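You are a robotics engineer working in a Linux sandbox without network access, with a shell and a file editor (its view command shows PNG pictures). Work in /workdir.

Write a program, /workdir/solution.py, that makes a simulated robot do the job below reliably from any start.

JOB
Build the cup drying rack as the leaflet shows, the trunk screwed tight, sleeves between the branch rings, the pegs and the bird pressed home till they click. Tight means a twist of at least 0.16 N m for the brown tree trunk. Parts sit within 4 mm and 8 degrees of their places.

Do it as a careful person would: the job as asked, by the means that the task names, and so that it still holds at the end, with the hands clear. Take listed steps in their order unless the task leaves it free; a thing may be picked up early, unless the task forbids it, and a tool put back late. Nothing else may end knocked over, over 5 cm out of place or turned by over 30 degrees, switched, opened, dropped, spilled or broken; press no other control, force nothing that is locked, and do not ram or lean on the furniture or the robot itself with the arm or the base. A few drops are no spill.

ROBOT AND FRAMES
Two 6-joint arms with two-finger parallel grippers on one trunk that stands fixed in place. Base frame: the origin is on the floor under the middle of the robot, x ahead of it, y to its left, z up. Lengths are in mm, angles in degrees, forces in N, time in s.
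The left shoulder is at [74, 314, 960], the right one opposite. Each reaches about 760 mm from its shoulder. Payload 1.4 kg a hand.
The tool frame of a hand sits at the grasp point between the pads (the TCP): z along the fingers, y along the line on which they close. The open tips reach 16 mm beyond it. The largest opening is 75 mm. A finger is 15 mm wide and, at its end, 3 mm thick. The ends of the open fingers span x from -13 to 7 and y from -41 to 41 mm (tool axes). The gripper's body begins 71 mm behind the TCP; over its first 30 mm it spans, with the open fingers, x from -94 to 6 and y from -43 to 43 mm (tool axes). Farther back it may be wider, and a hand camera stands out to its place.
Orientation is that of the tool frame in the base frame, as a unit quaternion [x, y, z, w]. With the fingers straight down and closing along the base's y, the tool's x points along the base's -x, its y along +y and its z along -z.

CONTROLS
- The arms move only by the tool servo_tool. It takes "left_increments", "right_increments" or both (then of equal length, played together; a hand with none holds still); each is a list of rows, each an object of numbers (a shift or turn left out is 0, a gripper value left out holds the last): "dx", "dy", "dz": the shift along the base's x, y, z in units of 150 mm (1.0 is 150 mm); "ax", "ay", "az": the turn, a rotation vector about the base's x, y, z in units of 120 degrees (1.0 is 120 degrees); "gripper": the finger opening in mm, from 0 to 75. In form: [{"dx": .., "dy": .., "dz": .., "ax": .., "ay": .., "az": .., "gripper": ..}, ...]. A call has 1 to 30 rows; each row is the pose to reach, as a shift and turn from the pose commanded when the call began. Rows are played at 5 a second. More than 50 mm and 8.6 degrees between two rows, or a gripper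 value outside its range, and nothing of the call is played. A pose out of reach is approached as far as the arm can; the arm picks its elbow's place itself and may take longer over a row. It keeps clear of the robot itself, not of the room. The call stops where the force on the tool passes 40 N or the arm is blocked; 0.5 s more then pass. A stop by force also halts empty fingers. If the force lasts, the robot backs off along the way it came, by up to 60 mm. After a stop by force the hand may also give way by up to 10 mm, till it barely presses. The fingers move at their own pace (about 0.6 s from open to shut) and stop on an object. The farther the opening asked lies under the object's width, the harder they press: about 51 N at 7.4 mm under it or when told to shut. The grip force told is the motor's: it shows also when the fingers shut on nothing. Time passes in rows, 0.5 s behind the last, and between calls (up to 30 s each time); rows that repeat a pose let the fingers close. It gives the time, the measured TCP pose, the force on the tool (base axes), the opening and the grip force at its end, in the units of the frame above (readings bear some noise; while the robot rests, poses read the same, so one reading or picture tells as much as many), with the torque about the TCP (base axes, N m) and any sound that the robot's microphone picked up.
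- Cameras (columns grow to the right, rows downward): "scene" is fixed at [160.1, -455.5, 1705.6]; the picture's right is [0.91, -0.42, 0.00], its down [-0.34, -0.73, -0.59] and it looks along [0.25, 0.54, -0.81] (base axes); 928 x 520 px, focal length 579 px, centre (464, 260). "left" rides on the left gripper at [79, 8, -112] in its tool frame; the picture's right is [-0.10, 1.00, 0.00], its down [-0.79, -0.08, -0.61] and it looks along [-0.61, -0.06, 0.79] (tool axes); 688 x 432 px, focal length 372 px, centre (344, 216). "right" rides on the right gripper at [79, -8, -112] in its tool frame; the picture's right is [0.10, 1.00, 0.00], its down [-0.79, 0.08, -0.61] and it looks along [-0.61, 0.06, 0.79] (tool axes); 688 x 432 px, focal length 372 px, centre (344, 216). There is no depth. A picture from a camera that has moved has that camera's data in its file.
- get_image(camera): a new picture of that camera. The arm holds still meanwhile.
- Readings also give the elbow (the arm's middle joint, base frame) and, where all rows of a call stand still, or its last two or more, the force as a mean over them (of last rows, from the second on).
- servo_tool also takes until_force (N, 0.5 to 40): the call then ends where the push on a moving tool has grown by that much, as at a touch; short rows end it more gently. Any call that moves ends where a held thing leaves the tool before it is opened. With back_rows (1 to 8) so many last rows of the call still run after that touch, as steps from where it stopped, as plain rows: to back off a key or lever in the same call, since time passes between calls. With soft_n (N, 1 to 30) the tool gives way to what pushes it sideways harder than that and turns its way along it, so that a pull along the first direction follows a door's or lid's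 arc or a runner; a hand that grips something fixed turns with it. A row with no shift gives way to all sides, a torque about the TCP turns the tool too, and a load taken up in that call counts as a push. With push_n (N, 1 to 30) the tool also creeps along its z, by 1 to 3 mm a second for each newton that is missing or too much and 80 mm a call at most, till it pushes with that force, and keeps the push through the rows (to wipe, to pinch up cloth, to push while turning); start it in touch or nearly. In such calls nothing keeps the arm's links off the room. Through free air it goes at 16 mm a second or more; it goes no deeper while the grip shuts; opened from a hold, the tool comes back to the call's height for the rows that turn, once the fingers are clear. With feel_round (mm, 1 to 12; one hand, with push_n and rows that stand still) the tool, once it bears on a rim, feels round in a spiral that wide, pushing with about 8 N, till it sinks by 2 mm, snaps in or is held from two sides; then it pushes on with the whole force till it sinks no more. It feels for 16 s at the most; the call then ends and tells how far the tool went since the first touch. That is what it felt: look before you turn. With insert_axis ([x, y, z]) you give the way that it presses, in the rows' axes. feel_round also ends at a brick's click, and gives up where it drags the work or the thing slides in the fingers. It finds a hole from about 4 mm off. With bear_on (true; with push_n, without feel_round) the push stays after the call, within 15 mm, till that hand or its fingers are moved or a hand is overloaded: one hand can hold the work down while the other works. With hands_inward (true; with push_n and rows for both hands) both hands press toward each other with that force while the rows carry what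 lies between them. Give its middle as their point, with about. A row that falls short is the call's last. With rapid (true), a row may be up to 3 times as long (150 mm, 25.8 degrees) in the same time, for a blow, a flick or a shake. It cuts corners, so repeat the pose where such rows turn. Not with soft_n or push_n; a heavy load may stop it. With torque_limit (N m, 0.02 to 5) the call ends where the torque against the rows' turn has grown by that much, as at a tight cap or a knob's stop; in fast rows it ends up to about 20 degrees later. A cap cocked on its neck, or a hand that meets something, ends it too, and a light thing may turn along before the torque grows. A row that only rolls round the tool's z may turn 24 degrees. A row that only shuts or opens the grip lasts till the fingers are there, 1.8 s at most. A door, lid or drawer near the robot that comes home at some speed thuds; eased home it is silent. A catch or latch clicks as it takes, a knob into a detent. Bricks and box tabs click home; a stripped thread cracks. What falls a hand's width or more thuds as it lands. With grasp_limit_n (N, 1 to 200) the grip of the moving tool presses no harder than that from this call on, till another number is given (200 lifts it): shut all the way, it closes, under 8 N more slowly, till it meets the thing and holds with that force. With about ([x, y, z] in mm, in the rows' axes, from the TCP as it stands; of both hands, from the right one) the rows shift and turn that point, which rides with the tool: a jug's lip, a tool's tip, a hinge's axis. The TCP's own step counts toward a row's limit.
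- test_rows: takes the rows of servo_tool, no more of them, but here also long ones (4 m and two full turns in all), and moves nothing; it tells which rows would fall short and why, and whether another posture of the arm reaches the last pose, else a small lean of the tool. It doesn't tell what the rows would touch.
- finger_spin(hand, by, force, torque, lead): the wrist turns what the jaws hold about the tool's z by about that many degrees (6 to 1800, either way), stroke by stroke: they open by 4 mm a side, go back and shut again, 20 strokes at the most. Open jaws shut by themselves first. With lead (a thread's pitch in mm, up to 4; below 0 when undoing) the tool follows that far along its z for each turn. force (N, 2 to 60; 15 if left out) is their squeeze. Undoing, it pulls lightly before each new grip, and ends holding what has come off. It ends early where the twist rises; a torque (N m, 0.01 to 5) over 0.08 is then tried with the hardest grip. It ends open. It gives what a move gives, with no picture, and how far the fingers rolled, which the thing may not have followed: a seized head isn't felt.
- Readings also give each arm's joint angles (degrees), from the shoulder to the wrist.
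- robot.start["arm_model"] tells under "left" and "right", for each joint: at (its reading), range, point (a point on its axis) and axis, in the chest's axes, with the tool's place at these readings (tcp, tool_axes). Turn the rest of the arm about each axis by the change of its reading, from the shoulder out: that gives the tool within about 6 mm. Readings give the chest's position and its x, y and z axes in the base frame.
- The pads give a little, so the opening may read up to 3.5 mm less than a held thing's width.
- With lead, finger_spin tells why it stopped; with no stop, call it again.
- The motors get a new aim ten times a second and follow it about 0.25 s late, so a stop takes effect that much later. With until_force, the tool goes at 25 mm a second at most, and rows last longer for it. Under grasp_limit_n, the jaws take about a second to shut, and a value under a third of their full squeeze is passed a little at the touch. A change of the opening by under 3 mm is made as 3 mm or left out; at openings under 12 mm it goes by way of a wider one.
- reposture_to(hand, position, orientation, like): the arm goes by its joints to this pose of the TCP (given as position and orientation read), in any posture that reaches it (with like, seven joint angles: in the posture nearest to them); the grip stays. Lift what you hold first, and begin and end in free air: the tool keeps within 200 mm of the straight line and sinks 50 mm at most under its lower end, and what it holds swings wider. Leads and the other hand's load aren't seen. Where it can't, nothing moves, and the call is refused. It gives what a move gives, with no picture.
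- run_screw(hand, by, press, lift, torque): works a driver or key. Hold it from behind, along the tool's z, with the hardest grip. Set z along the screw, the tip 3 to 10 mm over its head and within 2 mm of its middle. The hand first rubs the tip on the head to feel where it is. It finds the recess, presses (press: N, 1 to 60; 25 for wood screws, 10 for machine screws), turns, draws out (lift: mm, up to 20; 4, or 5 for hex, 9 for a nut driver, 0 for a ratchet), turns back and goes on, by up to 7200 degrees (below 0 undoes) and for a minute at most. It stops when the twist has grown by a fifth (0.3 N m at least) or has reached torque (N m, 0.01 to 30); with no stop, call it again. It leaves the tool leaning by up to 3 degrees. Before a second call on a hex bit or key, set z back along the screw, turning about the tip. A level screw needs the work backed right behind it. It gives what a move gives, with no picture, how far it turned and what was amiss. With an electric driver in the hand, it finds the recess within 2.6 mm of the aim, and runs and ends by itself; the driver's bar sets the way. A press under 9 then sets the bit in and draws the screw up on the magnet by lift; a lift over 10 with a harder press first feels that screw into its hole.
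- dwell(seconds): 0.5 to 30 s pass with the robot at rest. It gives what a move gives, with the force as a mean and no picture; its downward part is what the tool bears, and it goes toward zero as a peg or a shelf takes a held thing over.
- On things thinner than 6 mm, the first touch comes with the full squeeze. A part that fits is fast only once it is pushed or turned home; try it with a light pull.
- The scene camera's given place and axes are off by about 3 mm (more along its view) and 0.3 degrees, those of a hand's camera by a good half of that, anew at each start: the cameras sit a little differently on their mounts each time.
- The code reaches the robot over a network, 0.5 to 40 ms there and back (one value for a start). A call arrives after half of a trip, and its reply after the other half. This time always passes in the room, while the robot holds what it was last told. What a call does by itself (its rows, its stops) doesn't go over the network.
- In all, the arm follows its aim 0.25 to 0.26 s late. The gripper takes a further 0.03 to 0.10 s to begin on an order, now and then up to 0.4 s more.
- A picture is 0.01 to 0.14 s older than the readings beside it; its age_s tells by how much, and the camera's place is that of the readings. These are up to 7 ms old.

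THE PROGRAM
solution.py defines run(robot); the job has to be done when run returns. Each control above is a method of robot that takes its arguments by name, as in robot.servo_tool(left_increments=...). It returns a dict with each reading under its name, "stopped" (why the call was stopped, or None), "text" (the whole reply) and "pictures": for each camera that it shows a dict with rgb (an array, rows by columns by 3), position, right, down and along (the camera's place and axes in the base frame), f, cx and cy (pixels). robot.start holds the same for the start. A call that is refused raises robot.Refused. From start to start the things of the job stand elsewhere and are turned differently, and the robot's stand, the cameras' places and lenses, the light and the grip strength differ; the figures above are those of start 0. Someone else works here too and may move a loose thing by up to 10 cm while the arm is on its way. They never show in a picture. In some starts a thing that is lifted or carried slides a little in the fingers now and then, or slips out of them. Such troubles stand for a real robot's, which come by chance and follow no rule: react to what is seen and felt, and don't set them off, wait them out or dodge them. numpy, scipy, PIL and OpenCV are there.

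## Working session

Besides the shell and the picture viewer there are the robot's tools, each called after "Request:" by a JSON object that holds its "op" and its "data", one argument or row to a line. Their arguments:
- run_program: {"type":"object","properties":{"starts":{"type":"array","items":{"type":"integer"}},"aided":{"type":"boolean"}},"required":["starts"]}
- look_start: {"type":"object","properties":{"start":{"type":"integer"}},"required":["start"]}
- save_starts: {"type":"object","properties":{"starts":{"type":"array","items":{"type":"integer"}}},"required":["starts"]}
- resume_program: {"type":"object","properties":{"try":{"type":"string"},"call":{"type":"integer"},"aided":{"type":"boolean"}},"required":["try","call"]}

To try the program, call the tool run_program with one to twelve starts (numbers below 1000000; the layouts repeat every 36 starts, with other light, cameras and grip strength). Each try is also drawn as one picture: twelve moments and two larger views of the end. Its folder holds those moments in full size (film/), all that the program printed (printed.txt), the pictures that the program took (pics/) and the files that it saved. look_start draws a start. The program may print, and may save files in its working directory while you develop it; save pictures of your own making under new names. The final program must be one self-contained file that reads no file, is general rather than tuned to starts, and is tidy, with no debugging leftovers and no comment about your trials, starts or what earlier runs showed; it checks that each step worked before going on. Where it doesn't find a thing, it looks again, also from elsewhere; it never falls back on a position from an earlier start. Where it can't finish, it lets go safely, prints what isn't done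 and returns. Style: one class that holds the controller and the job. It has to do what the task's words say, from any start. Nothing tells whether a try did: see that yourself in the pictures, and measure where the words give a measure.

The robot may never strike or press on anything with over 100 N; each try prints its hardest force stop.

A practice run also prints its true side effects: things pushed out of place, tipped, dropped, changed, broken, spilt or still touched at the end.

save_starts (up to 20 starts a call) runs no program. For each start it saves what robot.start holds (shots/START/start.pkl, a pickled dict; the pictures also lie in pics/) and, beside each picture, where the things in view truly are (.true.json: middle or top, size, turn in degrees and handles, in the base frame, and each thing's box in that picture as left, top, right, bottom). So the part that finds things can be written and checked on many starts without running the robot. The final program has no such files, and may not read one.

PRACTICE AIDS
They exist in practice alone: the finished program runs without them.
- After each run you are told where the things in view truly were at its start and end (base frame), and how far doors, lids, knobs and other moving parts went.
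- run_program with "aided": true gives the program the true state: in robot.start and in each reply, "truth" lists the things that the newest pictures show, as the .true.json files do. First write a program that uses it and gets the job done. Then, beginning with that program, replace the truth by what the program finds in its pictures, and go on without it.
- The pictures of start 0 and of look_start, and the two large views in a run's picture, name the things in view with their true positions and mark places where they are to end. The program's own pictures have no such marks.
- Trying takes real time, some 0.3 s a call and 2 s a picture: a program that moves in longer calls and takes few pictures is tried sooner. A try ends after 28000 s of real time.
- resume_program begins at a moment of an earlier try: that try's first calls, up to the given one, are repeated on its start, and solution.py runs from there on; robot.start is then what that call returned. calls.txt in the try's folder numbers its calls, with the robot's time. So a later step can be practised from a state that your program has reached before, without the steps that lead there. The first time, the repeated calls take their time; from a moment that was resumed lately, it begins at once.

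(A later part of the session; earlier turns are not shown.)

```bash
cd /workdir/dev; sed -n 420,720p core.py
```

```text
        """Slides the base to the work place, unless it stands that near to it and is that well aligned."""
        goal, left = self.work_place(), []
        while len(left) < 3 or left[-1] < left[-3] - 10:
            away, angle = goal[:3, 3] - self.base[:3, 3], wrap(yaw_of(goal) - yaw_of(self.base))
            self.note("base off", away, angle) #dbg
            if norm(away) < near and abs(angle) < aligned:
                return
            left.append(norm(away) + abs(angle))
            shifts = np.linspace(0, 1, 2 + int(norm(away) / 15)) if norm(away) > 5 else np.zeros(1)
            turns = np.linspace(0, angle, 2 + int(abs(angle) / 8))[1:] if abs(angle) > 3 else np.zeros(0)
            way = shift(*np.outer(away, shifts)) @ self.base
            if not self.haul(np.concatenate([way, way[-1] @ turn(2, turns)])):
                return
            self.find_base(self.active)

    def haul(self, way):
        """Spreads the fingers in the well and slides the base along as much of a way as one grip allows, if any."""
        yaw, tilt = (grid.ravel() for grid in np.meshgrid(np.arange(0, 360, 12.0), (5.0, 15.0, 25.0, 35.0)))
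        holds, points, plans = shift(*WELL, -5) @ hand_down(yaw, tilt) @ shift(z=-10), self.obstacles(rack=False)[::3], []
        for hand in (hand for hand in HANDS if not self.holds(hand)):
            margins = np.full((len(way), len(holds)), -1.0)
            margins[0] = self.margin(hand, way[0] @ holds, 32, self.obstacles(), lifts=(0, 40), up=50)
            for k in range(1, len(way)):
                live = margins[k - 1] > 4
                margins[k, live] = np.minimum(margins[k - 1, live], self.margin(hand, way[k] @ holds[live], 32, points, up=40))
            steps = (margins > 4).sum(0)
            worth = steps + np.minimum(margins[steps - 1, np.arange(len(holds))], 12) / 6 - tilt / 30 + (hand == self.active)
            plans.append((worth.max(), hand, holds[worth.argmax()], steps[worth.argmax()]))
        _, hand, hold, steps = max(plans, key=lambda plan: plan[0])
        self.note("haul", hand, steps, "of", len(way), "tilt %.0f" % (180 - lean_of(hold))) #dbg
        if steps < 2:
            return False
        self.travel(hand, shift(z=45) @ self.base @ hold, grip=12)
        if not self.see_rack(self.look(hand), play=3) or norm(self.base[:2, 3] - way[0][:2, 3]) > 12:
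            return True
        path = []
        for before, pose in zip(way, way[1:steps]):
            move = np.append(pose[:3, 3] - before[:3, 3], 85 * np.radians(to_vector(inv(before) @ pose)[5]))
            move, joints = move / norm(move), inverse(hand, pose @ hold)
            path.append(joints + yield_under(hand, joints, inv(hold)[:3, 3], 3.5 * move[:3] - 2 * Z, 0.33 * move[3]))
        self.glide(hand, shift(z=15) @ self.base @ hold)
        self.glide(hand, self.base @ hold, 5)
        try:
            self.fingers(hand, 50)
            if self.arms[hand].width < 40:
                self.follow(hand, path, 14, free=False)
                self.ease(hand)
                self.set_base(self.tool(hand) @ inv(hold))
                self.note("hauled, off by", to_vector(inv(way[steps - 1]) @ self.tool(hand) @ inv(hold)).round(1)) #dbg
        finally:
            self.fingers(hand, 12)
        self.rise(hand, 45)
        return True

    # ------------------------------------------------------------ taking a part

    def rate(self, sort, frame, grasps, widths, points, lifts):
        """The margins of grasps of a part that stands in a frame, and how much they are worth."""
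        margins = self.margin(sort.hand, frame @ grasps, widths, points, lifts, max(lifts))
        strain = np.abs(inverse(sort.hand, frame @ grasps)[..., 4:]).sum(-1)
        worth = 2 * np.minimum(margins, 1.5) + np.minimum(margins, 4) + 0.15 * np.minimum(margins, 10)
        return np.array([margins, worth - 0.006 * strain])

    def rate_stand(self, sort, frame, grasps, but=None):
        """Rates grasps of a loose part, for taking it up or standing it down."""
        return self.rate(sort, frame, grasps, (sort.thick - 8, sort.thick + sort.gap), self.obstacles(but), (0, 20, 45))

    def rate_seat(self, step, grasps):
        """Rates grasps of a part over its place, for the way in and for letting go."""
        sort, place, entry, seat = step
        low = max(seat, entry - 30)
        frame, points = self.base @ shift(*place, low), self.obstacles()
        rating = self.rate(sort, frame, grasps, (sort.thick + 2, sort.thick + 9), points, (0, 15, entry + 25 - low))
        if sort.slant:
            leaning = shift(z=entry - low) @ slanted(grasps, sort.slant) @ grasps
            rating = np.minimum(rating, self.rate(sort, frame, leaning, sort.thick, points, (0, 15)))
        return rating

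    def plan_grasp(self, part, step):
        """The hand's pose on a part, in the part's frame, that suits both where it stands and where it goes."""
        sort = part.kind
        here, there = np.full((2, 2) + sort.fits.shape[1:], -50.0)
        grasps, fits = sort.grasps[0], sort.fits[0]
        here[:, fits] = self.rate_stand(sort, part.pose, grasps[fits], part)
        there[:, fits] = self.rate_seat(step, grasps[fits])
        there = best_spin(sort, there)
        blind = sort.blind[0]
        if sort is TRUNK:
            there[0] = np.where(blind > 0, np.minimum(there[0], 2 - blind / 8), there[0])
        there[1] += sort.merit[0] - (blind > 0) * (1.2 + blind / 30)
        best = np.unravel_index((here[1] + there[1]).argmax(), fits.shape)
        return SimpleNamespace(part=part, grasp=grasps[best], worth=here[1][best] + there[1][best],
                               margin=min(here[0][best], there[0][best]), there=there)

    def better_place(self, part):
        """A place in the open from which a part is easy to take."""
        sort, foot = part.kind, ARM_FOOT[part.kind.hand]
        if sort is TRUNK:
            return self.base @ shift(*CLEARING)
        x, y = (grid.ravel() for grid in np.meshgrid(np.arange(-110, 111, 10.0), np.arange(-80, 81, 10.0)))
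        spots = apply(self.trays[sort.hand], np.column_stack([x, y, np.full(len(x), TRAY_FLOOR)]))
        free = cKDTree(self.obstacles(part)[:, :2]).query(spots[:, :2])[0]
        return shift(*spots[np.argmax(np.minimum(free, 60) - 0.1 * np.abs(norm((spots - foot)[:, :2], axis=1) - 400))])

    def plan_detour(self, plan):
        """How to take a part and stand it elsewhere, so that it can be taken anew as its place needs."""
        part, sort, rest = plan.part, plan.part.kind, self.better_place(plan.part)
        here = np.full((2,) + sort.fits.shape, -50.0)
        here[:, sort.fits] = self.rate_stand(sort, part.pose, sort.grasps[sort.fits], part)
        midway, detours = self.rate_stand(sort, rest, sort.grasps, part), []
        for spin in range(0, sort.period, 15):
            turned = np.roll(midway, -spin // 5, axis=-1)
            down = best_spin(sort, turned)
            first = np.unravel_index((here[1] + down[1] + sort.merit).argmax(), sort.fits.shape)
            second = (turned[1, 0] + plan.there[1]).argmax()
            margins = here[0][first], down[0][first], turned[0, 0].flat[second], plan.there[0].flat[second]
            worth = here[1][first] + down[1][first] + sort.merit[first] + turned[1, 0].flat[second] + plan.there[1].flat[second]
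            detours.append(SimpleNamespace(grasp=sort.grasps[first], rest=rest @ turn(2, spin), worth=worth, margin=min(margins)))
        return max(detours, key=lambda detour: detour.worth)

    def fetch(self, step):
        """Takes a part for a step. One that can't be held as its place needs is first stood somewhere better."""
        sort = step[0]
        if not any(part.kind is sort for part in self.loose):
            self.search(sort, self.trays[sort.hand][:3, 3])
        parts = [part for part in self.loose if part.kind is sort]
        in_the_way = [part for part in parts if self.floor_under(part.pose[:3, 3]) == BASE_TOP]
        if not parts:
            raise RuntimeError(f"no {sort.name} was found")
        plan = max((self.plan_grasp(part, step) for part in in_the_way or parts), key=lambda plan: plan.worth)
        self.note("plan", sort.name, plan.part.pose[:3, 3].round(), "worth %.1f margin %.1f" % (plan.worth, plan.margin)) #dbg
        for _ in range(2):
            if plan.margin >= 2 or sort.standing is not sort.shape or in_the_way and self.seated:
                break
            detour = self.plan_detour(plan)
            self.note("detour margin %.1f" % detour.margin, to_vector(detour.rest)[[0, 1, 5]].round()) #dbg
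            if detour.margin < plan.margin + 0.8:
                break
            self.take(plan.part, detour.grasp)
            plan = self.plan_grasp(self.set_down(detour.rest), step)
            self.note("plan worth %.1f margin %.1f" % (plan.worth, plan.margin)) #dbg
        self.take(plan.part, plan.grasp)

    def take(self, part, grasp):
        """Picks up a part and measures how it lies in the fingers."""
        sort = part.kind
        hand, arm = sort.hand, self.arms[sort.hand]
        self.note("take", sort.name, part.pose[:3, 3].round(), "tilt %.0f z %.0f" % (180 - lean_of(grasp), grasp[2, 3]), inverse(hand, part.pose @ grasp).round()) #dbg
        self.travel(hand, shift(z=40) @ part.pose @ grasp, grip=sort.thick + sort.gap)
        view = self.look(hand)
        found = fit(view, sort.standing, part.pose, spread((4, 4, 1.2), (0.6, 0.6, min(4, sort.period / 30))), draws=3000)
        self.note("  seen %.2f/%d" % (found.share, found.count), to_vector(inv(part.pose) @ found.pose).round(1)); self.show(view, [(sort.standing, found.pose)]) #dbg
        if found.share < 0.6 or found.count < 30:
            self.loose = [other for other in self.loose if other is not part]
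            self.rise(hand, 60)
            self.survey(hand)
            if self.missing(sort):
                self.search(sort, part.pose[:3, 3])
            raise RuntimeError(f"the {sort.name} was not where it had been")
        part.pose = found.pose
        self.glide(hand, shift(z=12) @ part.pose @ grasp)
        self.glide(hand, part.pose @ grasp, 5)
        tool = self.tool(hand)
        self.fingers(hand, 0)
        self.note("  grip %.1f" % arm.width, "off", to_vector(inv(part.pose @ grasp) @ tool).round(1), "moved", to_vector(inv(tool) @ self.tool(hand))[:3].round(1)) #dbg
        if not sort.thick - 4 < arm.width < sort.thick + 2.5:
            self.fingers(hand, sort.thick + sort.gap)
            self.rise(hand, 45)
            raise RuntimeError(f"the fingers missed the {sort.name}")
        self.loose = [other for other in self.loose if other is not part]
        self.held = SimpleNamespace(kind=sort, hand=hand, grasp=inv(tool) @ part.pose, origin=part.pose, share=1.0)
        self.held.grasp[1, 3] -= apply(self.held.grasp, grasp[2, 3] * Z)[1]
        self.held.doubt = summed(found.doubt, spread((0.5, 1.5, 0.5), (1.2, 0.5, 1.5), inv(self.held.grasp)))
        self.held.prior, self.held.bias = self.held.grasp, np.zeros(3)
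        self.rise(hand, 18, pace=5)
        self.rise(hand, 22 + self.height_to_clear(part.pose))
        self.see_held(self.look(hand))
        self.note("  lifted", self.text2); self.show(self.view, self.items2) #dbg

    def height_to_clear(self, pose):
        """How far a part that is on the trunk must rise to come off it."""
        place = (inv(self.base) @ pose)[:3, 3]
        return max(0.0, TRUNK_TOP - place[2]) if self.seated and norm(place[:2] - STUD) < 9 else 0.0

    def set_down(self, rest):
        """Stands the held part on a level place and lets go of it."""
        held, sort, hand = self.held, self.held.kind, self.held.hand
        grasps = turn(2, np.arange(0, 360, sort.period)) @ inv(held.grasp)
        pose = rest @ grasps[self.rate_stand(sort, rest, grasps)[1].argmax()]
        self.travel(hand, shift(z=25) @ pose)
        self.glide(hand, shift(z=8) @ pose)
        self.glide(hand, shift(z=-4) @ pose, 3, free=False)
        self.ease(hand)
        part = SimpleNamespace(kind=sort, pose=upright(self.tool(hand) @ held.grasp), worth=0.5)
        self.note("  set down", part.pose[:3, 3].round(1), rest[:3, 3].round(1)) #dbg
        part.pose[2, 3] = rest[2, 3]
        self.fingers(hand, sort.thick + sort.gap)
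        self.held = None
        self.loose.append(part)
        if sort is not TRUNK:
            self.rise(hand, 35)
        return part

    def see_held(self, view):
        """Measures anew how the part lies in the fingers; it may have slid between the pads. Gives what it hides."""
        held, shape = self.held, self.held.kind.shape
        if self.arms[held.hand].width < held.kind.thick - 4.5:
            raise RuntimeError(f"the {held.kind.name} slipped out")
        pads, pose = inv(held.prior), view.tool @ held.prior
        hidden = self.cover(view, self.in_front(view, pose))
        sunk = shape.points[apply(inv(self.base) @ pose, shape.points)[:, 2] < -1]
        if len(sunk):
            hidden |= paint(view, [sunk], pose, 2)
        found = first = fit(view, shape, pose, held.doubt, hidden)
        self.text2 = "held %.2f/%d" % (found.share, found.count) #dbg
        play = summed(spread((1.2, 0.5, 1.2), (0.5, 1.5, 1), pads), spread(0, (0, 0, 1.5)))
        if first.share < max(0.7, held.share - 0.11):
            doubt = summed(spread((4, 0.7, 4), (0.7, 5, 1), pads), spread(0, (0, 0, 3)))
            slides = [shift(z=z) for z in (0, -7, 7, -14, 14)] + [pads @ turn(1, angle) @ held.prior for angle in (-12, 12, -24, 24)]
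            if held.kind.period in (90, 360):
                slides += [turn(2, spin) for spin in (-8, 8, -16, 16, -24, 24)]
            for slide in slides:
                slid = fit(view, shape, fit(view, shape, pose @ slide, doubt, hidden, draws=2500).pose, play, hidden)
                gain = min(0.22, max(0.1, (1 - first.share) / 2))
                if slid.share > max(first.share + gain, found.share, 0.5) and slid.count > first.count:
                    found = slid
                if found.share > 0.92:
                    break
            self.text2 += " w%.2f" % found.share #dbg
            held.share = found.share
        held.share = max(held.share * (held.share < 1), found.share)
        if found is not first:
            held.prior, held.doubt = inv(view.tool) @ found.pose, play
            self.text2 += " SLID" #dbg
        self.text2 += " by %s sw %.1f" % (to_vector(inv(view.tool @ held.grasp) @ found.pose).round(1), found.swell); self.items2 = [(shape, found.pose)]; self.view = view #dbg
        if found.share > 0.4:
            held.grasp = shift(*held.bias) @ inv(view.tool) @ found.pose
        return paint(view, shape.solids, view.tool @ held.grasp, 3)

    def set_depth(self, above):
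        """Moves the held part's estimate along the camera's ray, as it seemed that far above what it rests on."""
        held = self.held
        ray = held.grasp[:3, 3] - self.arms[held.hand].mount[:3, 3]
        fall = -(inv(self.base) @ self.tool(held.hand))[2, :3] @ ray
        change = ray * np.clip(above, -4, 4) / fall
        held.grasp, held.bias = shift(*change) @ held.grasp, held.bias + change

    # ------------------------------------------------------------ putting it in

    def watch(self, entry, play=1.0):
        """Sees the held part and the rack in one picture; gives the part's pose on the base and whether that is sure."""
        view = self.look(self.held.hand)
        load, stack = self.see_held(view), entry == TRUNK_TOP
        sure = self.see_rack(view, load, play, stack) or self.see_rack(view, load, 6, stack)
        pose = inv(self.base) @ view.tool @ self.held.grasp
        self.note("    at", pose[:3, 3].round(1), "lean %.1f" % lean_of(pose), self.text2, self.text); self.show(view, self.items + self.items2) #dbg
        return pose, sure

    def landing(self, goal):
        """Where the held part would come down if only the shoulder moved.

        Gives the miss in x, y and yaw, the steps of the wrist that mend it, and the shoulder's step.
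        """
        hand, grasp = self.held.hand, self.held.grasp
        pose, slopes = self.tool(hand) @ grasp, jacobian(hand, self.joints(hand), grasp[:3, 3])
        way = np.append(goal[:3, 3] - pose[:3, 3], to_vector(goal @ inv(pose))[5])
        steps = np.linalg.solve(slopes[[0, 1, 2, 5]][:, [1, 3, 4, 5]], way)
        miss = np.append(way[:2] - slopes[:2, 1] * way[2] / slopes[2, 1], way[3])
        return miss, np.append(np.zeros(3), steps[1:]), steps[0]

    def nudge(self, hand, steps, use):
        """Turns some wrist joints a little. A joint sticks and has play, so it backs off and comes in from one side."""
        arm = self.arms[hand]
        target = arm.read + steps
        arm.rest = np.where(use, target + 0.3 * arm.fine, arm.rest)
        back, final = np.where(use, target - arm.lag - 1.0, arm.rest), np.where(use, target + arm.fine, arm.rest)
        self.send(hand, [*stepped(hand, arm.aim, back, 40, 7), back, final, final])
        arm.fine += 0.3 * np.clip(target - arm.read, -1, 1) * use
        self.trace.append((np.where(use, arm.read - target, np.nan)[3:]).round(1).tolist()) #dbg

    def line_up(self, goal, tolerance):
        """Nudges the wrist till the part would come down on the goal; gives how far it moved the part."""
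        hand, moved = self.held.hand, None
        twist = {5: 6.0, 180: 0.7}.get(self.held.kind.period, 2.0)
        self.trace = [] #dbg
        for count in range(9):
            miss, steps, _ = self.landing(goal)
            moved = norm(miss[:2]) if moved is None else moved
            if norm(miss[:2]) < tolerance + 0.04 * count and abs(miss[2]) < twist or count == 8:
                self.note("      lined up in", count, miss.round(1), "from %.1f" % moved, self.trace) #dbg
                break
            slopes = jacobian(hand, self.joints(hand), self.held.grasp[:3, 3])
            effect = np.abs(steps) * np.hypot(norm(slopes[:2], axis=0) / tolerance, slopes[5] / twist)
            self.nudge(hand, steps, effect >= min(0.6, effect.max()))
        return moved

    def approach(self, step):
        """Brings the held part near its place; gives the pose on the base at which it is to enter."""
        sort, place, entry, seat = step
        hand = sort.hand
        spins = turn(2, np.arange(0, 360, sort.period))
```

```bash
cd /workdir/dev; sed -n 720,1010p core.py; cat dbg.py harness.py
```

```text
        spins = turn(2, np.arange(0, 360, sort.period))
        margins, worth = self.rate_seat(step, spins @ inv(self.held.grasp))
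        goal = shift(*place, entry) @ spins[worth.argmax()]
        tool = self.base @ goal @ inv(self.held.grasp)
        self.note("  enter margin %.1f" % margins[worth.argmax()], inverse(hand, tool).round()) #dbg
        self.set_base(self.base)
        # From a little behind, the camera sees more of the base.
        firsts = shift(*apply(turn(2, yaw_of(tool)), np.outer((40, 20, 0), X)).T) @ shift(z=28) @ tool
        load = apply(firsts @ self.held.grasp, sort.shape.points[::4])
        gaps = cKDTree(self.obstacles()).query(load)[0].min(1)
        gaps = np.minimum(gaps - 5, self.margin(hand, firsts, sort.thick, self.obstacles()))
        self.travel(hand, firsts[np.argmax(np.append(gaps[:-1], 9) > 8) if entry < TRUNK_TOP else -1])
        if not self.watch(entry, 3)[1]:
            raise RuntimeError("the base was not where it had been")
        return goal

    def land(self, goal, aside):
        """Lines the held part up over a pose on the base, or aside of it, and lowers it with the shoulder alone."""
        hand, arm, slant, entry = self.held.hand, self.arms[self.held.hand], self.held.kind.slant, goal[2, 3]
        grasp = inv(self.held.grasp)
        goal = goal @ shift(*apply(turn(2, yaw_of(grasp)), (aside[0] - 0.2 * slant, aside[1], 0))) @ slanted(grasp, slant)
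        for height, pace in ((15, 10), (8, 4)):
            self.glide(hand, self.base @ shift(z=height) @ goal @ inv(self.held.grasp), pace)
        arm.rest = arm.read + 0.25 * np.clip(arm.aim - arm.read, -arm.lag, arm.lag)
        self.trace = [] #dbg
        self.nudge(hand, self.landing(self.base @ goal)[1], np.arange(6) > 2)
        for _ in range(3):
            if not self.watch(entry, 1.5)[1]:
                raise RuntimeError("the base was lost from sight")
            if self.line_up(self.base @ goal, 0.55) < 3:
                break
        drop = self.landing(self.base @ goal)[2] + arm.read[1] - arm.rest[1]
        dips = [0, 1.0, *np.linspace(1.2, 2.5 + drop, 6), 2.5 + drop]
        self.send(hand, arm.rest + np.outer(dips, SHOULDER_ONLY))
        self.note("      dropped", (inv(self.base) @ self.tool(hand) @ self.held.grasp)[:3, 3].round(1)) #dbg

    def enter(self, step, goal):
        """Lands the held part on its place till it has gone in."""
        sort, place, entry, seat = step
        hand = sort.hand
        for attempt, aside in enumerate([(0, 0)] * 4 + [(1.3, 0), (-1.3, 0), (0, 1.3), (0, -1.3), (2.6, 0), (-2.6, 0)]):
            self.land(goal, aside)
            foot, unloaded = self.held.grasp[:3, 3], self.base
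            self.press(hand, 3, foot, drag=2.5 if sort.slant else 0)
            if sort.slant:
                self.stand_up(3, 1.5)
            for force in (11, 18) if sort.snaps else (4, 6):
                self.press(hand, force, foot)
                pose, sure = self.watch(entry, 3)
                if self.clicked or sure and not entry - 5.5 < pose[2, 3] < entry - 2:
                    break
            if self.clicked or pose[2, 3] < entry - 5.5 and norm(pose[:2, 3] - place) < 5:
                self.note("  IN", sort.name, "attempt", attempt, "bias", (turn(2, yaw_of(self.base) - yaw_of(self.tool(hand)))[:3, :3] @ (pose[:3, 3] - (*place, entry))).round(1), sure) #dbg
                return
            self.note("  MISS", sort.name, attempt, sure) #dbg
            if sure:
                self.set_depth(pose[2, 3] - entry)
            self.base, self.base_doubt = unloaded, None
            self.ease(hand)
        raise RuntimeError(f"the {sort.name} would not go in")

    def stand_up(self, force, drag):
        """Turns the held part upright about its foot, which goes on pressing down and towards the camera's side."""
        hand, grasp = self.held.hand, self.held.grasp
        pose = self.tool(hand) @ grasp
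        push = apply(turn(2, yaw_of(self.tool(hand))), (drag, 0, -force))
        path = inverse(hand, between(pose, upright(pose), np.linspace(0, 1, 7)[1:]) @ inv(grasp))
        self.follow(hand, [joints + yield_under(hand, joints, grasp[:3, 3], push) for joints in path], 9, free=False)

    def push_home(self, step, goal):
        """Takes the part, which has gone in, the rest of the way."""
        sort, place, entry, seat = step
        hand, grasp = sort.hand, self.held.grasp
        if sort.snaps:
            for force in (18, 24, 30):
                if not self.clicked:
                    self.press(hand, force, grasp[:3, 3])
                    self.note("    pressed", force, (inv(self.base) @ self.tool(hand) @ grasp)[:3, 3].round(1)) #dbg
            if not self.clicked:
                raise RuntimeError(f"the {sort.name} did not click")
        elif entry == TRUNK_TOP:
            levels = np.arange(entry - 12, seat + 0.5, -2.0)
            poses = self.base @ shift(z=levels - entry) @ goal @ inv(grasp)
            clear = self.clearance(hand, poses, sort.thick + 9, self.obstacles()) > 2.5
            self.ease(hand)
            self.glide(hand, poses[max(0, np.argmin(np.append(clear, False)) - 1)], 6, free=False)
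            self.note("    lowered to", (inv(self.base) @ self.tool(hand) @ grasp)[:3, 3].round(1), "want", levels[max(0, np.argmin(np.append(clear, False)) - 1)], self.reply[hand + "_ft_force"]) #dbg
        else:
            self.press(hand, 5, grasp[:3, 3])
        self.ease(hand)

    def let_go(self, step):
        sort, place, entry, seat = step
        hand = sort.hand
        pose = inv(self.base) @ self.tool(hand) @ self.held.grasp
        self.fingers(hand, sort.thick + (sort.gap if sort is TRUNK else 9))
        self.held = None
        self.seated.append(SimpleNamespace(kind=sort, seat=shift(*place, seat) @ turn(2, yaw_of(pose))))

    def inspect(self, view, step):
        """The pose on the base in which a picture shows the part that was put in last, or None."""
        sort, place, entry, seat = step
        part = self.seated.pop()
        self.see_rack(view, paint(view, sort.standing.solids, self.base @ part.seat, 8), 2, stack=entry == TRUNK_TOP)
        hidden, best = self.cover(view, self.in_front(view, self.base @ part.seat), 2), None
        self.seated.append(part)
        for height in np.arange(0, entry - seat + 1, 8.0):
            for spin in (0, -12, 12, -26, 26) if sort.period == 90 else (0,):
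                found = fit(view, sort.standing, self.base @ shift(z=height) @ part.seat @ turn(2, spin),
                            spread((0.6, 0.6, 2.5), (1.5, 1.5, min(4, sort.period / 20))), hidden, draws=3000)
                if best is None or found.share > best.share + 0.08:
                    best = found
                if best.share > 0.75:
                    break
            if best.share > 0.55:
                break
        pose = inv(self.base) @ best.pose
        self.note("  CHECK", sort.name, "%.2f/%d" % (best.share, best.count), (pose[:3, 3] - (*place, seat)).round(1), "lean %.1f yaw %.1f" % (lean_of(pose), wrap(yaw_of(pose), sort.period)), "click", self.clicked, self.text); self.show(view, self.items + [(sort.standing, best.pose)]) #dbg
        return pose if best.share > 0.5 and best.count > 20 else None

    def check_seat(self, step):
        """Looks whether the part that was put in last sits as it should; if not, it counts as loose again."""
        sort, place, entry, seat = step
        part, faulty = self.seated[-1], []
        for aside in (None, 0, 35):
            view = self.look(sort.hand) if aside is None else self.look_at(sort.hand, apply(self.base, (*place, seat)), BASE_TOP + entry + 110, aside)
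            pose = self.inspect(view, step)
            if pose is None:
                continue
            if pose[2, 3] < seat + 4.5 and lean_of(pose) < 6 and abs(wrap(yaw_of(pose), sort.period)) < 5:
                part.seat = shift(*place, seat) @ turn(2, yaw_of(pose))
                return
            faulty.append(pose)
            if len(faulty) == 2 and not sort.snaps:
                self.seated.pop()
                self.loose.append(SimpleNamespace(kind=sort, pose=self.base @ pose, worth=1.0))
                raise RuntimeError(f"the {sort.name} does not sit right")
        if not faulty and not sort.snaps:
            self.seated.pop()
            self.search(sort, self.base[:3, 3])
            if not self.missing(sort):
                raise RuntimeError(f"the {sort.name} came to stand elsewhere")
            self.seated.append(part)
        self.doubts.append(f"the {sort.name} was put in, but not seen to sit right")

    def holds_round_trunk(self):
        """The hand's poses on the trunk for the longest safe stroke, in the order of tightening."""
        tilt, yaw = np.meshgrid((25.0, 30.0, 35.0, 40.0), np.arange(170, -100, -6.0), indexing="ij")
        holds = shift(z=125) @ hand_down(yaw, tilt)
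        margins = self.margin(TRUNK.hand, shift(*apply(self.base, (*STUD, 3))) @ holds, 45, self.obstacles(self.seated[0]))
        worst = np.lib.stride_tricks.sliding_window_view(margins, 20, axis=1).min(-1)
        row, first = np.unravel_index(np.argmax(np.minimum(worst, 14) - tilt[:, :1] / 5), worst.shape)
        self.note("screw", tilt[row, 0], yaw[row, first], worst[row, first]) #dbg
        return holds[row, first:first + 20]

    def see_trunk(self):
        """Measures where the trunk stands and how far it still is from its seat."""
        trunk, view = self.seated[0], self.look(TRUNK.hand)
        sure = self.see_rack(view, play=4)
        for play in (2, 7):
            found = fit(view, TRUNK.shape, self.base @ trunk.seat, spread((play, play, 1), (0.3, 0.3, 0)), draws=3000)
            if found.share > 0.6:
                break
        if found.share < 0.5:
            raise RuntimeError("the trunk was not seen on its stud")
        pose = inv(self.base) @ found.pose
        trunk.seat = shift(*STUD, np.clip(pose[2, 3], 0, 7))
        if norm(pose[:2, 3] - STUD) > 2.5:
            self.base, self.base_doubt = self.base @ shift(*(pose[:2, 3] - STUD)), None
        self.note("  trunk %.2f" % found.share, pose[:3, 3].round(1), "yaw %.1f" % yaw_of(self.base), self.text); self.show(view, self.items + [(TRUNK.shape, found.pose)]) if pose[2, 3] < 3 else 0 #dbg
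        return pose[2, 3]

    def screw_trunk(self):
        """Turns the trunk down in strokes till the twist has risen above what tightness asks."""
        hand, trunk, every = TRUNK.hand, self.seated[0], self.holds_round_trunk()

        def axis():
            return shift(*(self.base @ trunk.seat)[:3, 3])

        def stroke(holds, sink=0.0, **options):
            self.follow(hand, inverse(hand, shift(z=-sink) @ axis() @ holds), 25, **options)
            return self.reply[hand + "_moment"][2]

        def safe_holds():
            holds = every[self.margin(hand, axis() @ every, 45, self.obstacles(trunk)) > 3]
            if len(holds) < 6:
                raise RuntimeError("there is no room to turn the trunk")
            return holds

        holds = safe_holds()
        self.travel(hand, axis() @ holds[len(holds) // 2] @ shift(z=-60), grip=45)
        self.see_trunk()
        self.glide(hand, axis() @ holds[len(holds) // 2])
        try:
            stroke(holds[len(holds) // 2::-1])
            idle = np.mean([stroke(some) for some in np.array_split(holds, 3)])
            for _ in range(45):
                stroke(holds[::-1], grip=45, wait=3)
                height, holds = self.see_trunk(), safe_holds()
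                self.glide(hand, axis() @ holds[0])
                self.fingers(hand, 0)
                for some in np.array_split(holds[1:], 3 if height < 3 else 1):
                    twist = stroke(some, 2.0 if height < 3 else 1.2, free=False) - idle
                    self.note("    twist %.2f w %.1f" % (twist, self.arms[hand].width), "idle %.2f" % idle, self.reply[hand + "_ft_force"]) #dbg
                    self.firm += twist > TIGHT + 0.04 and height < 3
                    if self.firm >= 2:
                        trunk.seat = shift(*STUD, 0)
                        return
            raise RuntimeError("the trunk did not come tight")
        finally:
            self.ease(hand)
            self.fingers(hand, 45)
            self.glide(hand, self.tool(hand) @ shift(z=-45))
            self.rise(hand, 30)

    def install(self, step):
        sort = step[0]
        if self.held is None:
            self.fetch(step)
        self.clicked = False
        goal = self.approach(step)
        try:
            self.enter(step, goal)
            self.push_home(step, goal)
        except RuntimeError:
            if not (sort.snaps and self.clicked):
                raise
        self.let_go(step)
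        self.rise(sort.hand, 85 if sort is TRUNK else 32 if step[2] < TRUNK_TOP else 45)
        self.check_seat(step)

    # ------------------------------------------------------------ the job

    def persist(self, action, *arguments):
        """Does something; after a trouble it gets clear, takes its bearings anew and tries again."""
        for count in range(5):
            try:
                if count:
                    self.recover()
                return action(*arguments)
            except (RuntimeError, self.robot.Refused) as trouble:
                self.note("TROUBLE", trouble); self.checkpoint("trouble") #dbg
                if count == 4 or count == 2 and "found" in str(trouble):
                    raise

    def recover(self):
        hand = self.active
        self.ease(hand)
        if self.held and self.arms[self.held.hand].width < self.held.kind.thick - 4.5:
            self.held = None
        self.rise(hand, 40 + (self.height_to_clear(self.tool(hand) @ self.held.grasp) if self.holds(hand) else 0))
        if self.trays:
            self.find_base(hand)
        if self.placed and not any(part.kind is HOLDER for part in self.seated):
            self.bring_base(45, 20)

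    def prepare(self):
        self.persist(self.calibrate)
        for hand in ("right", "left"):
            self.persist(self.survey, hand)
        self.far = max(tray[0, 3] for tray in self.trays.values()) + 165
        self.note("FOUND", len(self.loose), [(p.kind.name[:3], *p.pose[:2, 3].round().astype(int).tolist(), round(float(p.worth), 2)) for p in self.loose]); self.checkpoint("surveyed") #dbg
        self.persist(self.bring_base)
        self.placed = True

    def build(self):
        if not self.trays:
            self.prepare()
        while len(self.seated) < min(len(LEAFLET), self.stop):
            self.checkpoint("step %d" % len(self.seated)) #dbg
            if len(self.seated) in self.skip: self.seated.append(SimpleNamespace(kind=YELLOW, seat=self.seated[1].seat)); continue #dbg
            count = len(self.seated) #dbg
            try:
                if len(self.seated) == 1 and self.firm < 2:
                    self.persist(self.screw_trunk)
                    self.persist(self.find_base, TRUNK.hand)
                    self.persist(self.bring_base, 25, 12)
                    continue
                self.persist(self.install, LEAFLET[len(self.seated)])
            except (RuntimeError, self.robot.Refused) as trouble:
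                print("GAVE UP", len(self.seated), trouble); self.note("GAVE UP", len(self.seated)) #dbg
                if self.held:
                    self.set_down(shift(z=4) @ upright(self.held.origin))
                if count == 0 or self.firm < 2: break #dbg
                if count == len(self.seated): self.seated.append(SimpleNamespace(kind=LEAFLET[count][0], seat=shift(0, 0, -400))) #dbg
        self.checkpoint("end") #dbg
        for hand in HANDS:
            self.park(hand)
        print(self.doubts); score(self) #dbg


np.set_printoptions(precision=2, suppress=True, linewidth=200)
def overlay(view, items, scale=2, crop=None, hidden=None):
    im = cv2.resize(np.clip(view.rgb, 0, 255).astype('u1')[:, :, ::-1], None, fx=scale, fy=scale, interpolation=cv2.INTER_CUBIC).copy()
    allp = []
    for shape, pose in items:
        P, N = outline(view, shape, pose, view.hidden if hidden is None else hidden)
        if not len(P): continue
        f = project(view, apply(pose, P)); allp.append(f)
        o, w = find_edges(view, f, N, 3, shape.colour, 3)
        ok = (w * (abs(o) < 1.2)).max(1) > .3
        for u, k in zip((f + .5) * scale, ok):
            cv2.circle(im, (int(u[0]), int(u[1])), 1 if scale > 2 else 0, (255, 0, 255) if k else (0, 0, 255), -1)
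    if crop and allp:
        c = (np.vstack(allp).min(0) + np.vstack(allp).max(0)) / 2 * scale
        im = cv2.getRectSubPix(im, crop, (float(int(c[0])), float(int(c[1]))))
    return im
def tile(ims, cols, name='/workdir/z.png'):
    ims = list(ims)
    while len(ims) % cols: ims.append(np.zeros_like(ims[0]))
    cv2.imwrite(name, np.vstack([np.hstack(ims[i:i + cols]) for i in range(0, len(ims), cols)]))


import pickle, os, glob, time, traceback, io
class Counted:
    def __init__(self, robot, n=0):
        self._r, self.n, self.start, self.Refused = robot, n, robot.start, robot.Refused
    def __getattr__(self, name):
        f = getattr(self._r, name)
        def call(*a, **k):
            self.n += 1
            return f(*a, **k)
        return call
ALLK = {s[0].name: s[0] for s in LEAFLET}
class P_(pickle.Pickler):
    def persistent_id(self, o): return o.name if isinstance(o, SimpleNamespace) and hasattr(o, 'thick') and hasattr(o, 'merit') else None
class U_(pickle.Unpickler):
    def persistent_load(self, n): return ALLK[n]
T0 = time.time(); LOGF = []; META = []
def _note(self, *a):
    if not LOGF: LOGF.append(open('log.txt', 'w'))
    print('%4d' % self.robot.n, *a, file=LOGF[0], flush=True)
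def _keep(self, v):
    v.n = self.robot.n; META.append({**{k: x for k, x in vars(v).items() if k not in ('rgb', 'hidden')}, 'width': self.arms[v.hand].width, 'base': self.base, 'grasp': self.held and self.held.grasp, 'kind': self.held and self.held.kind.name, 'seated': [(p.kind.name, p.seat) for p in self.seated]})
    pickle.dump(META, open('meta.pkl', 'wb'))
def _show(self, v, items):
    cv2.imwrite('o%04d.jpg' % v.n, overlay(v, items, 1))
def _checkpoint(self, tag):
    d = {k: v for k, v in self.__dict__.items() if k not in ('robot', 'reply', 'view', 'items', 'items2')}
    P_(open(f'state_{self.robot.n}.pkl', 'wb')).dump(d); self.note('CHECKPOINT', tag, 't=%.0f' % (time.time() - T0))
RackBuilder.note, RackBuilder.keep, RackBuilder.show, RackBuilder.checkpoint, RackBuilder.stop = _note, _keep, _show, _checkpoint, 99
RackBuilder.skip = ()
def restore(robot, folder, n):
    B = RackBuilder.__new__(RackBuilder); B.__dict__.update(U_(open(f'/workdir/runs/{folder}/state_{n}.pkl', 'rb')).load())
    B.robot = Counted(robot, n); B.read(robot.start); return B
def guarded(B, f):
    try: f()
    except Exception as e:
        B.note('CRASH', traceback.format_exc()[-900:]); print('CRASH', B.robot.n, repr(e))
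    print('seated', len(B.seated), 'calls', B.robot.n, 'real %.0f' % (time.time() - T0))
TRUTHS = []
_old_getattr = Counted.__getattr__
def _ga(self, name):
    f = _old_getattr(self, name)
    def call(*a, **k):
        r = f(*a, **k)
        if name == 'get_image' and 'truth' in r:
            TRUTHS.append((self.n, r['truth'])); pickle.dump(TRUTHS, open('truth.pkl', 'wb'))
        return r
    return call
Counted.__getattr__ = _ga
def score(B):
    r = B.robot.get_image(camera='scene')
    if 'truth' not in r: return
    T = list(r['truth']); names = {t['name'] for t in T}
    for n, tr in TRUTHS[::-1]:
        new = [t for t in tr if t['name'] not in names]; T += new; names |= {t['name'] for t in new}
    b = [t for t in T if 'base' in t['name']][0]; base = shift(*b['centre'][:2], 0) @ turn(2, b['yaw'])
    W = {'trunk': [(*STUD, 852)], 'yellow': [(*h, 784) for h in YELLOW_HOLES], 'teal': [(*h, 807) for h in TEAL_HOLES], 'hoop': [(*h, 788) for h in HOOP_PLACES],
         'holder': [(*WELL, 779)], 'green branch': [(*STUD, 858)], 'orange': [(*STUD, 892)], 'pink': [(*STUD, 926)], 'sleeve': [(*STUD, 869), (*STUD, 903)], 'bird': [(*STUD, 944.5)]}
    bad, info = [], []
    for t in T:
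        k = [k for k in W if k in t['name']]
        if not k: continue
        k = k[-1]; p = apply(inv(base), t['centre']); e = min((p - w for w in W[k]), key=norm)
        y = wrap(t['yaw'] - b['yaw'], 90) if k in ('green branch', 'orange', 'pink', 'bird', 'hoop') else 0
        s = '%s %s y%.0f t%s' % (k[:6], e.round().astype(int).tolist(), y, t.get('tilt'))
        if k in ('green branch', 'orange', 'pink', 'bird'): info.append('%s%.0f' % (k[0], y))
        if k == 'bird': info.append(str(e.round().astype(int).tolist()))
        if norm(e) > (3.2 if k != 'bird' else 6) or abs(y) > 6 or t.get('tilt', 0) > 5: bad.append(s)
    B.note('SCORE', len(T), 'BAD' if bad else 'ok', bad, *info)
```

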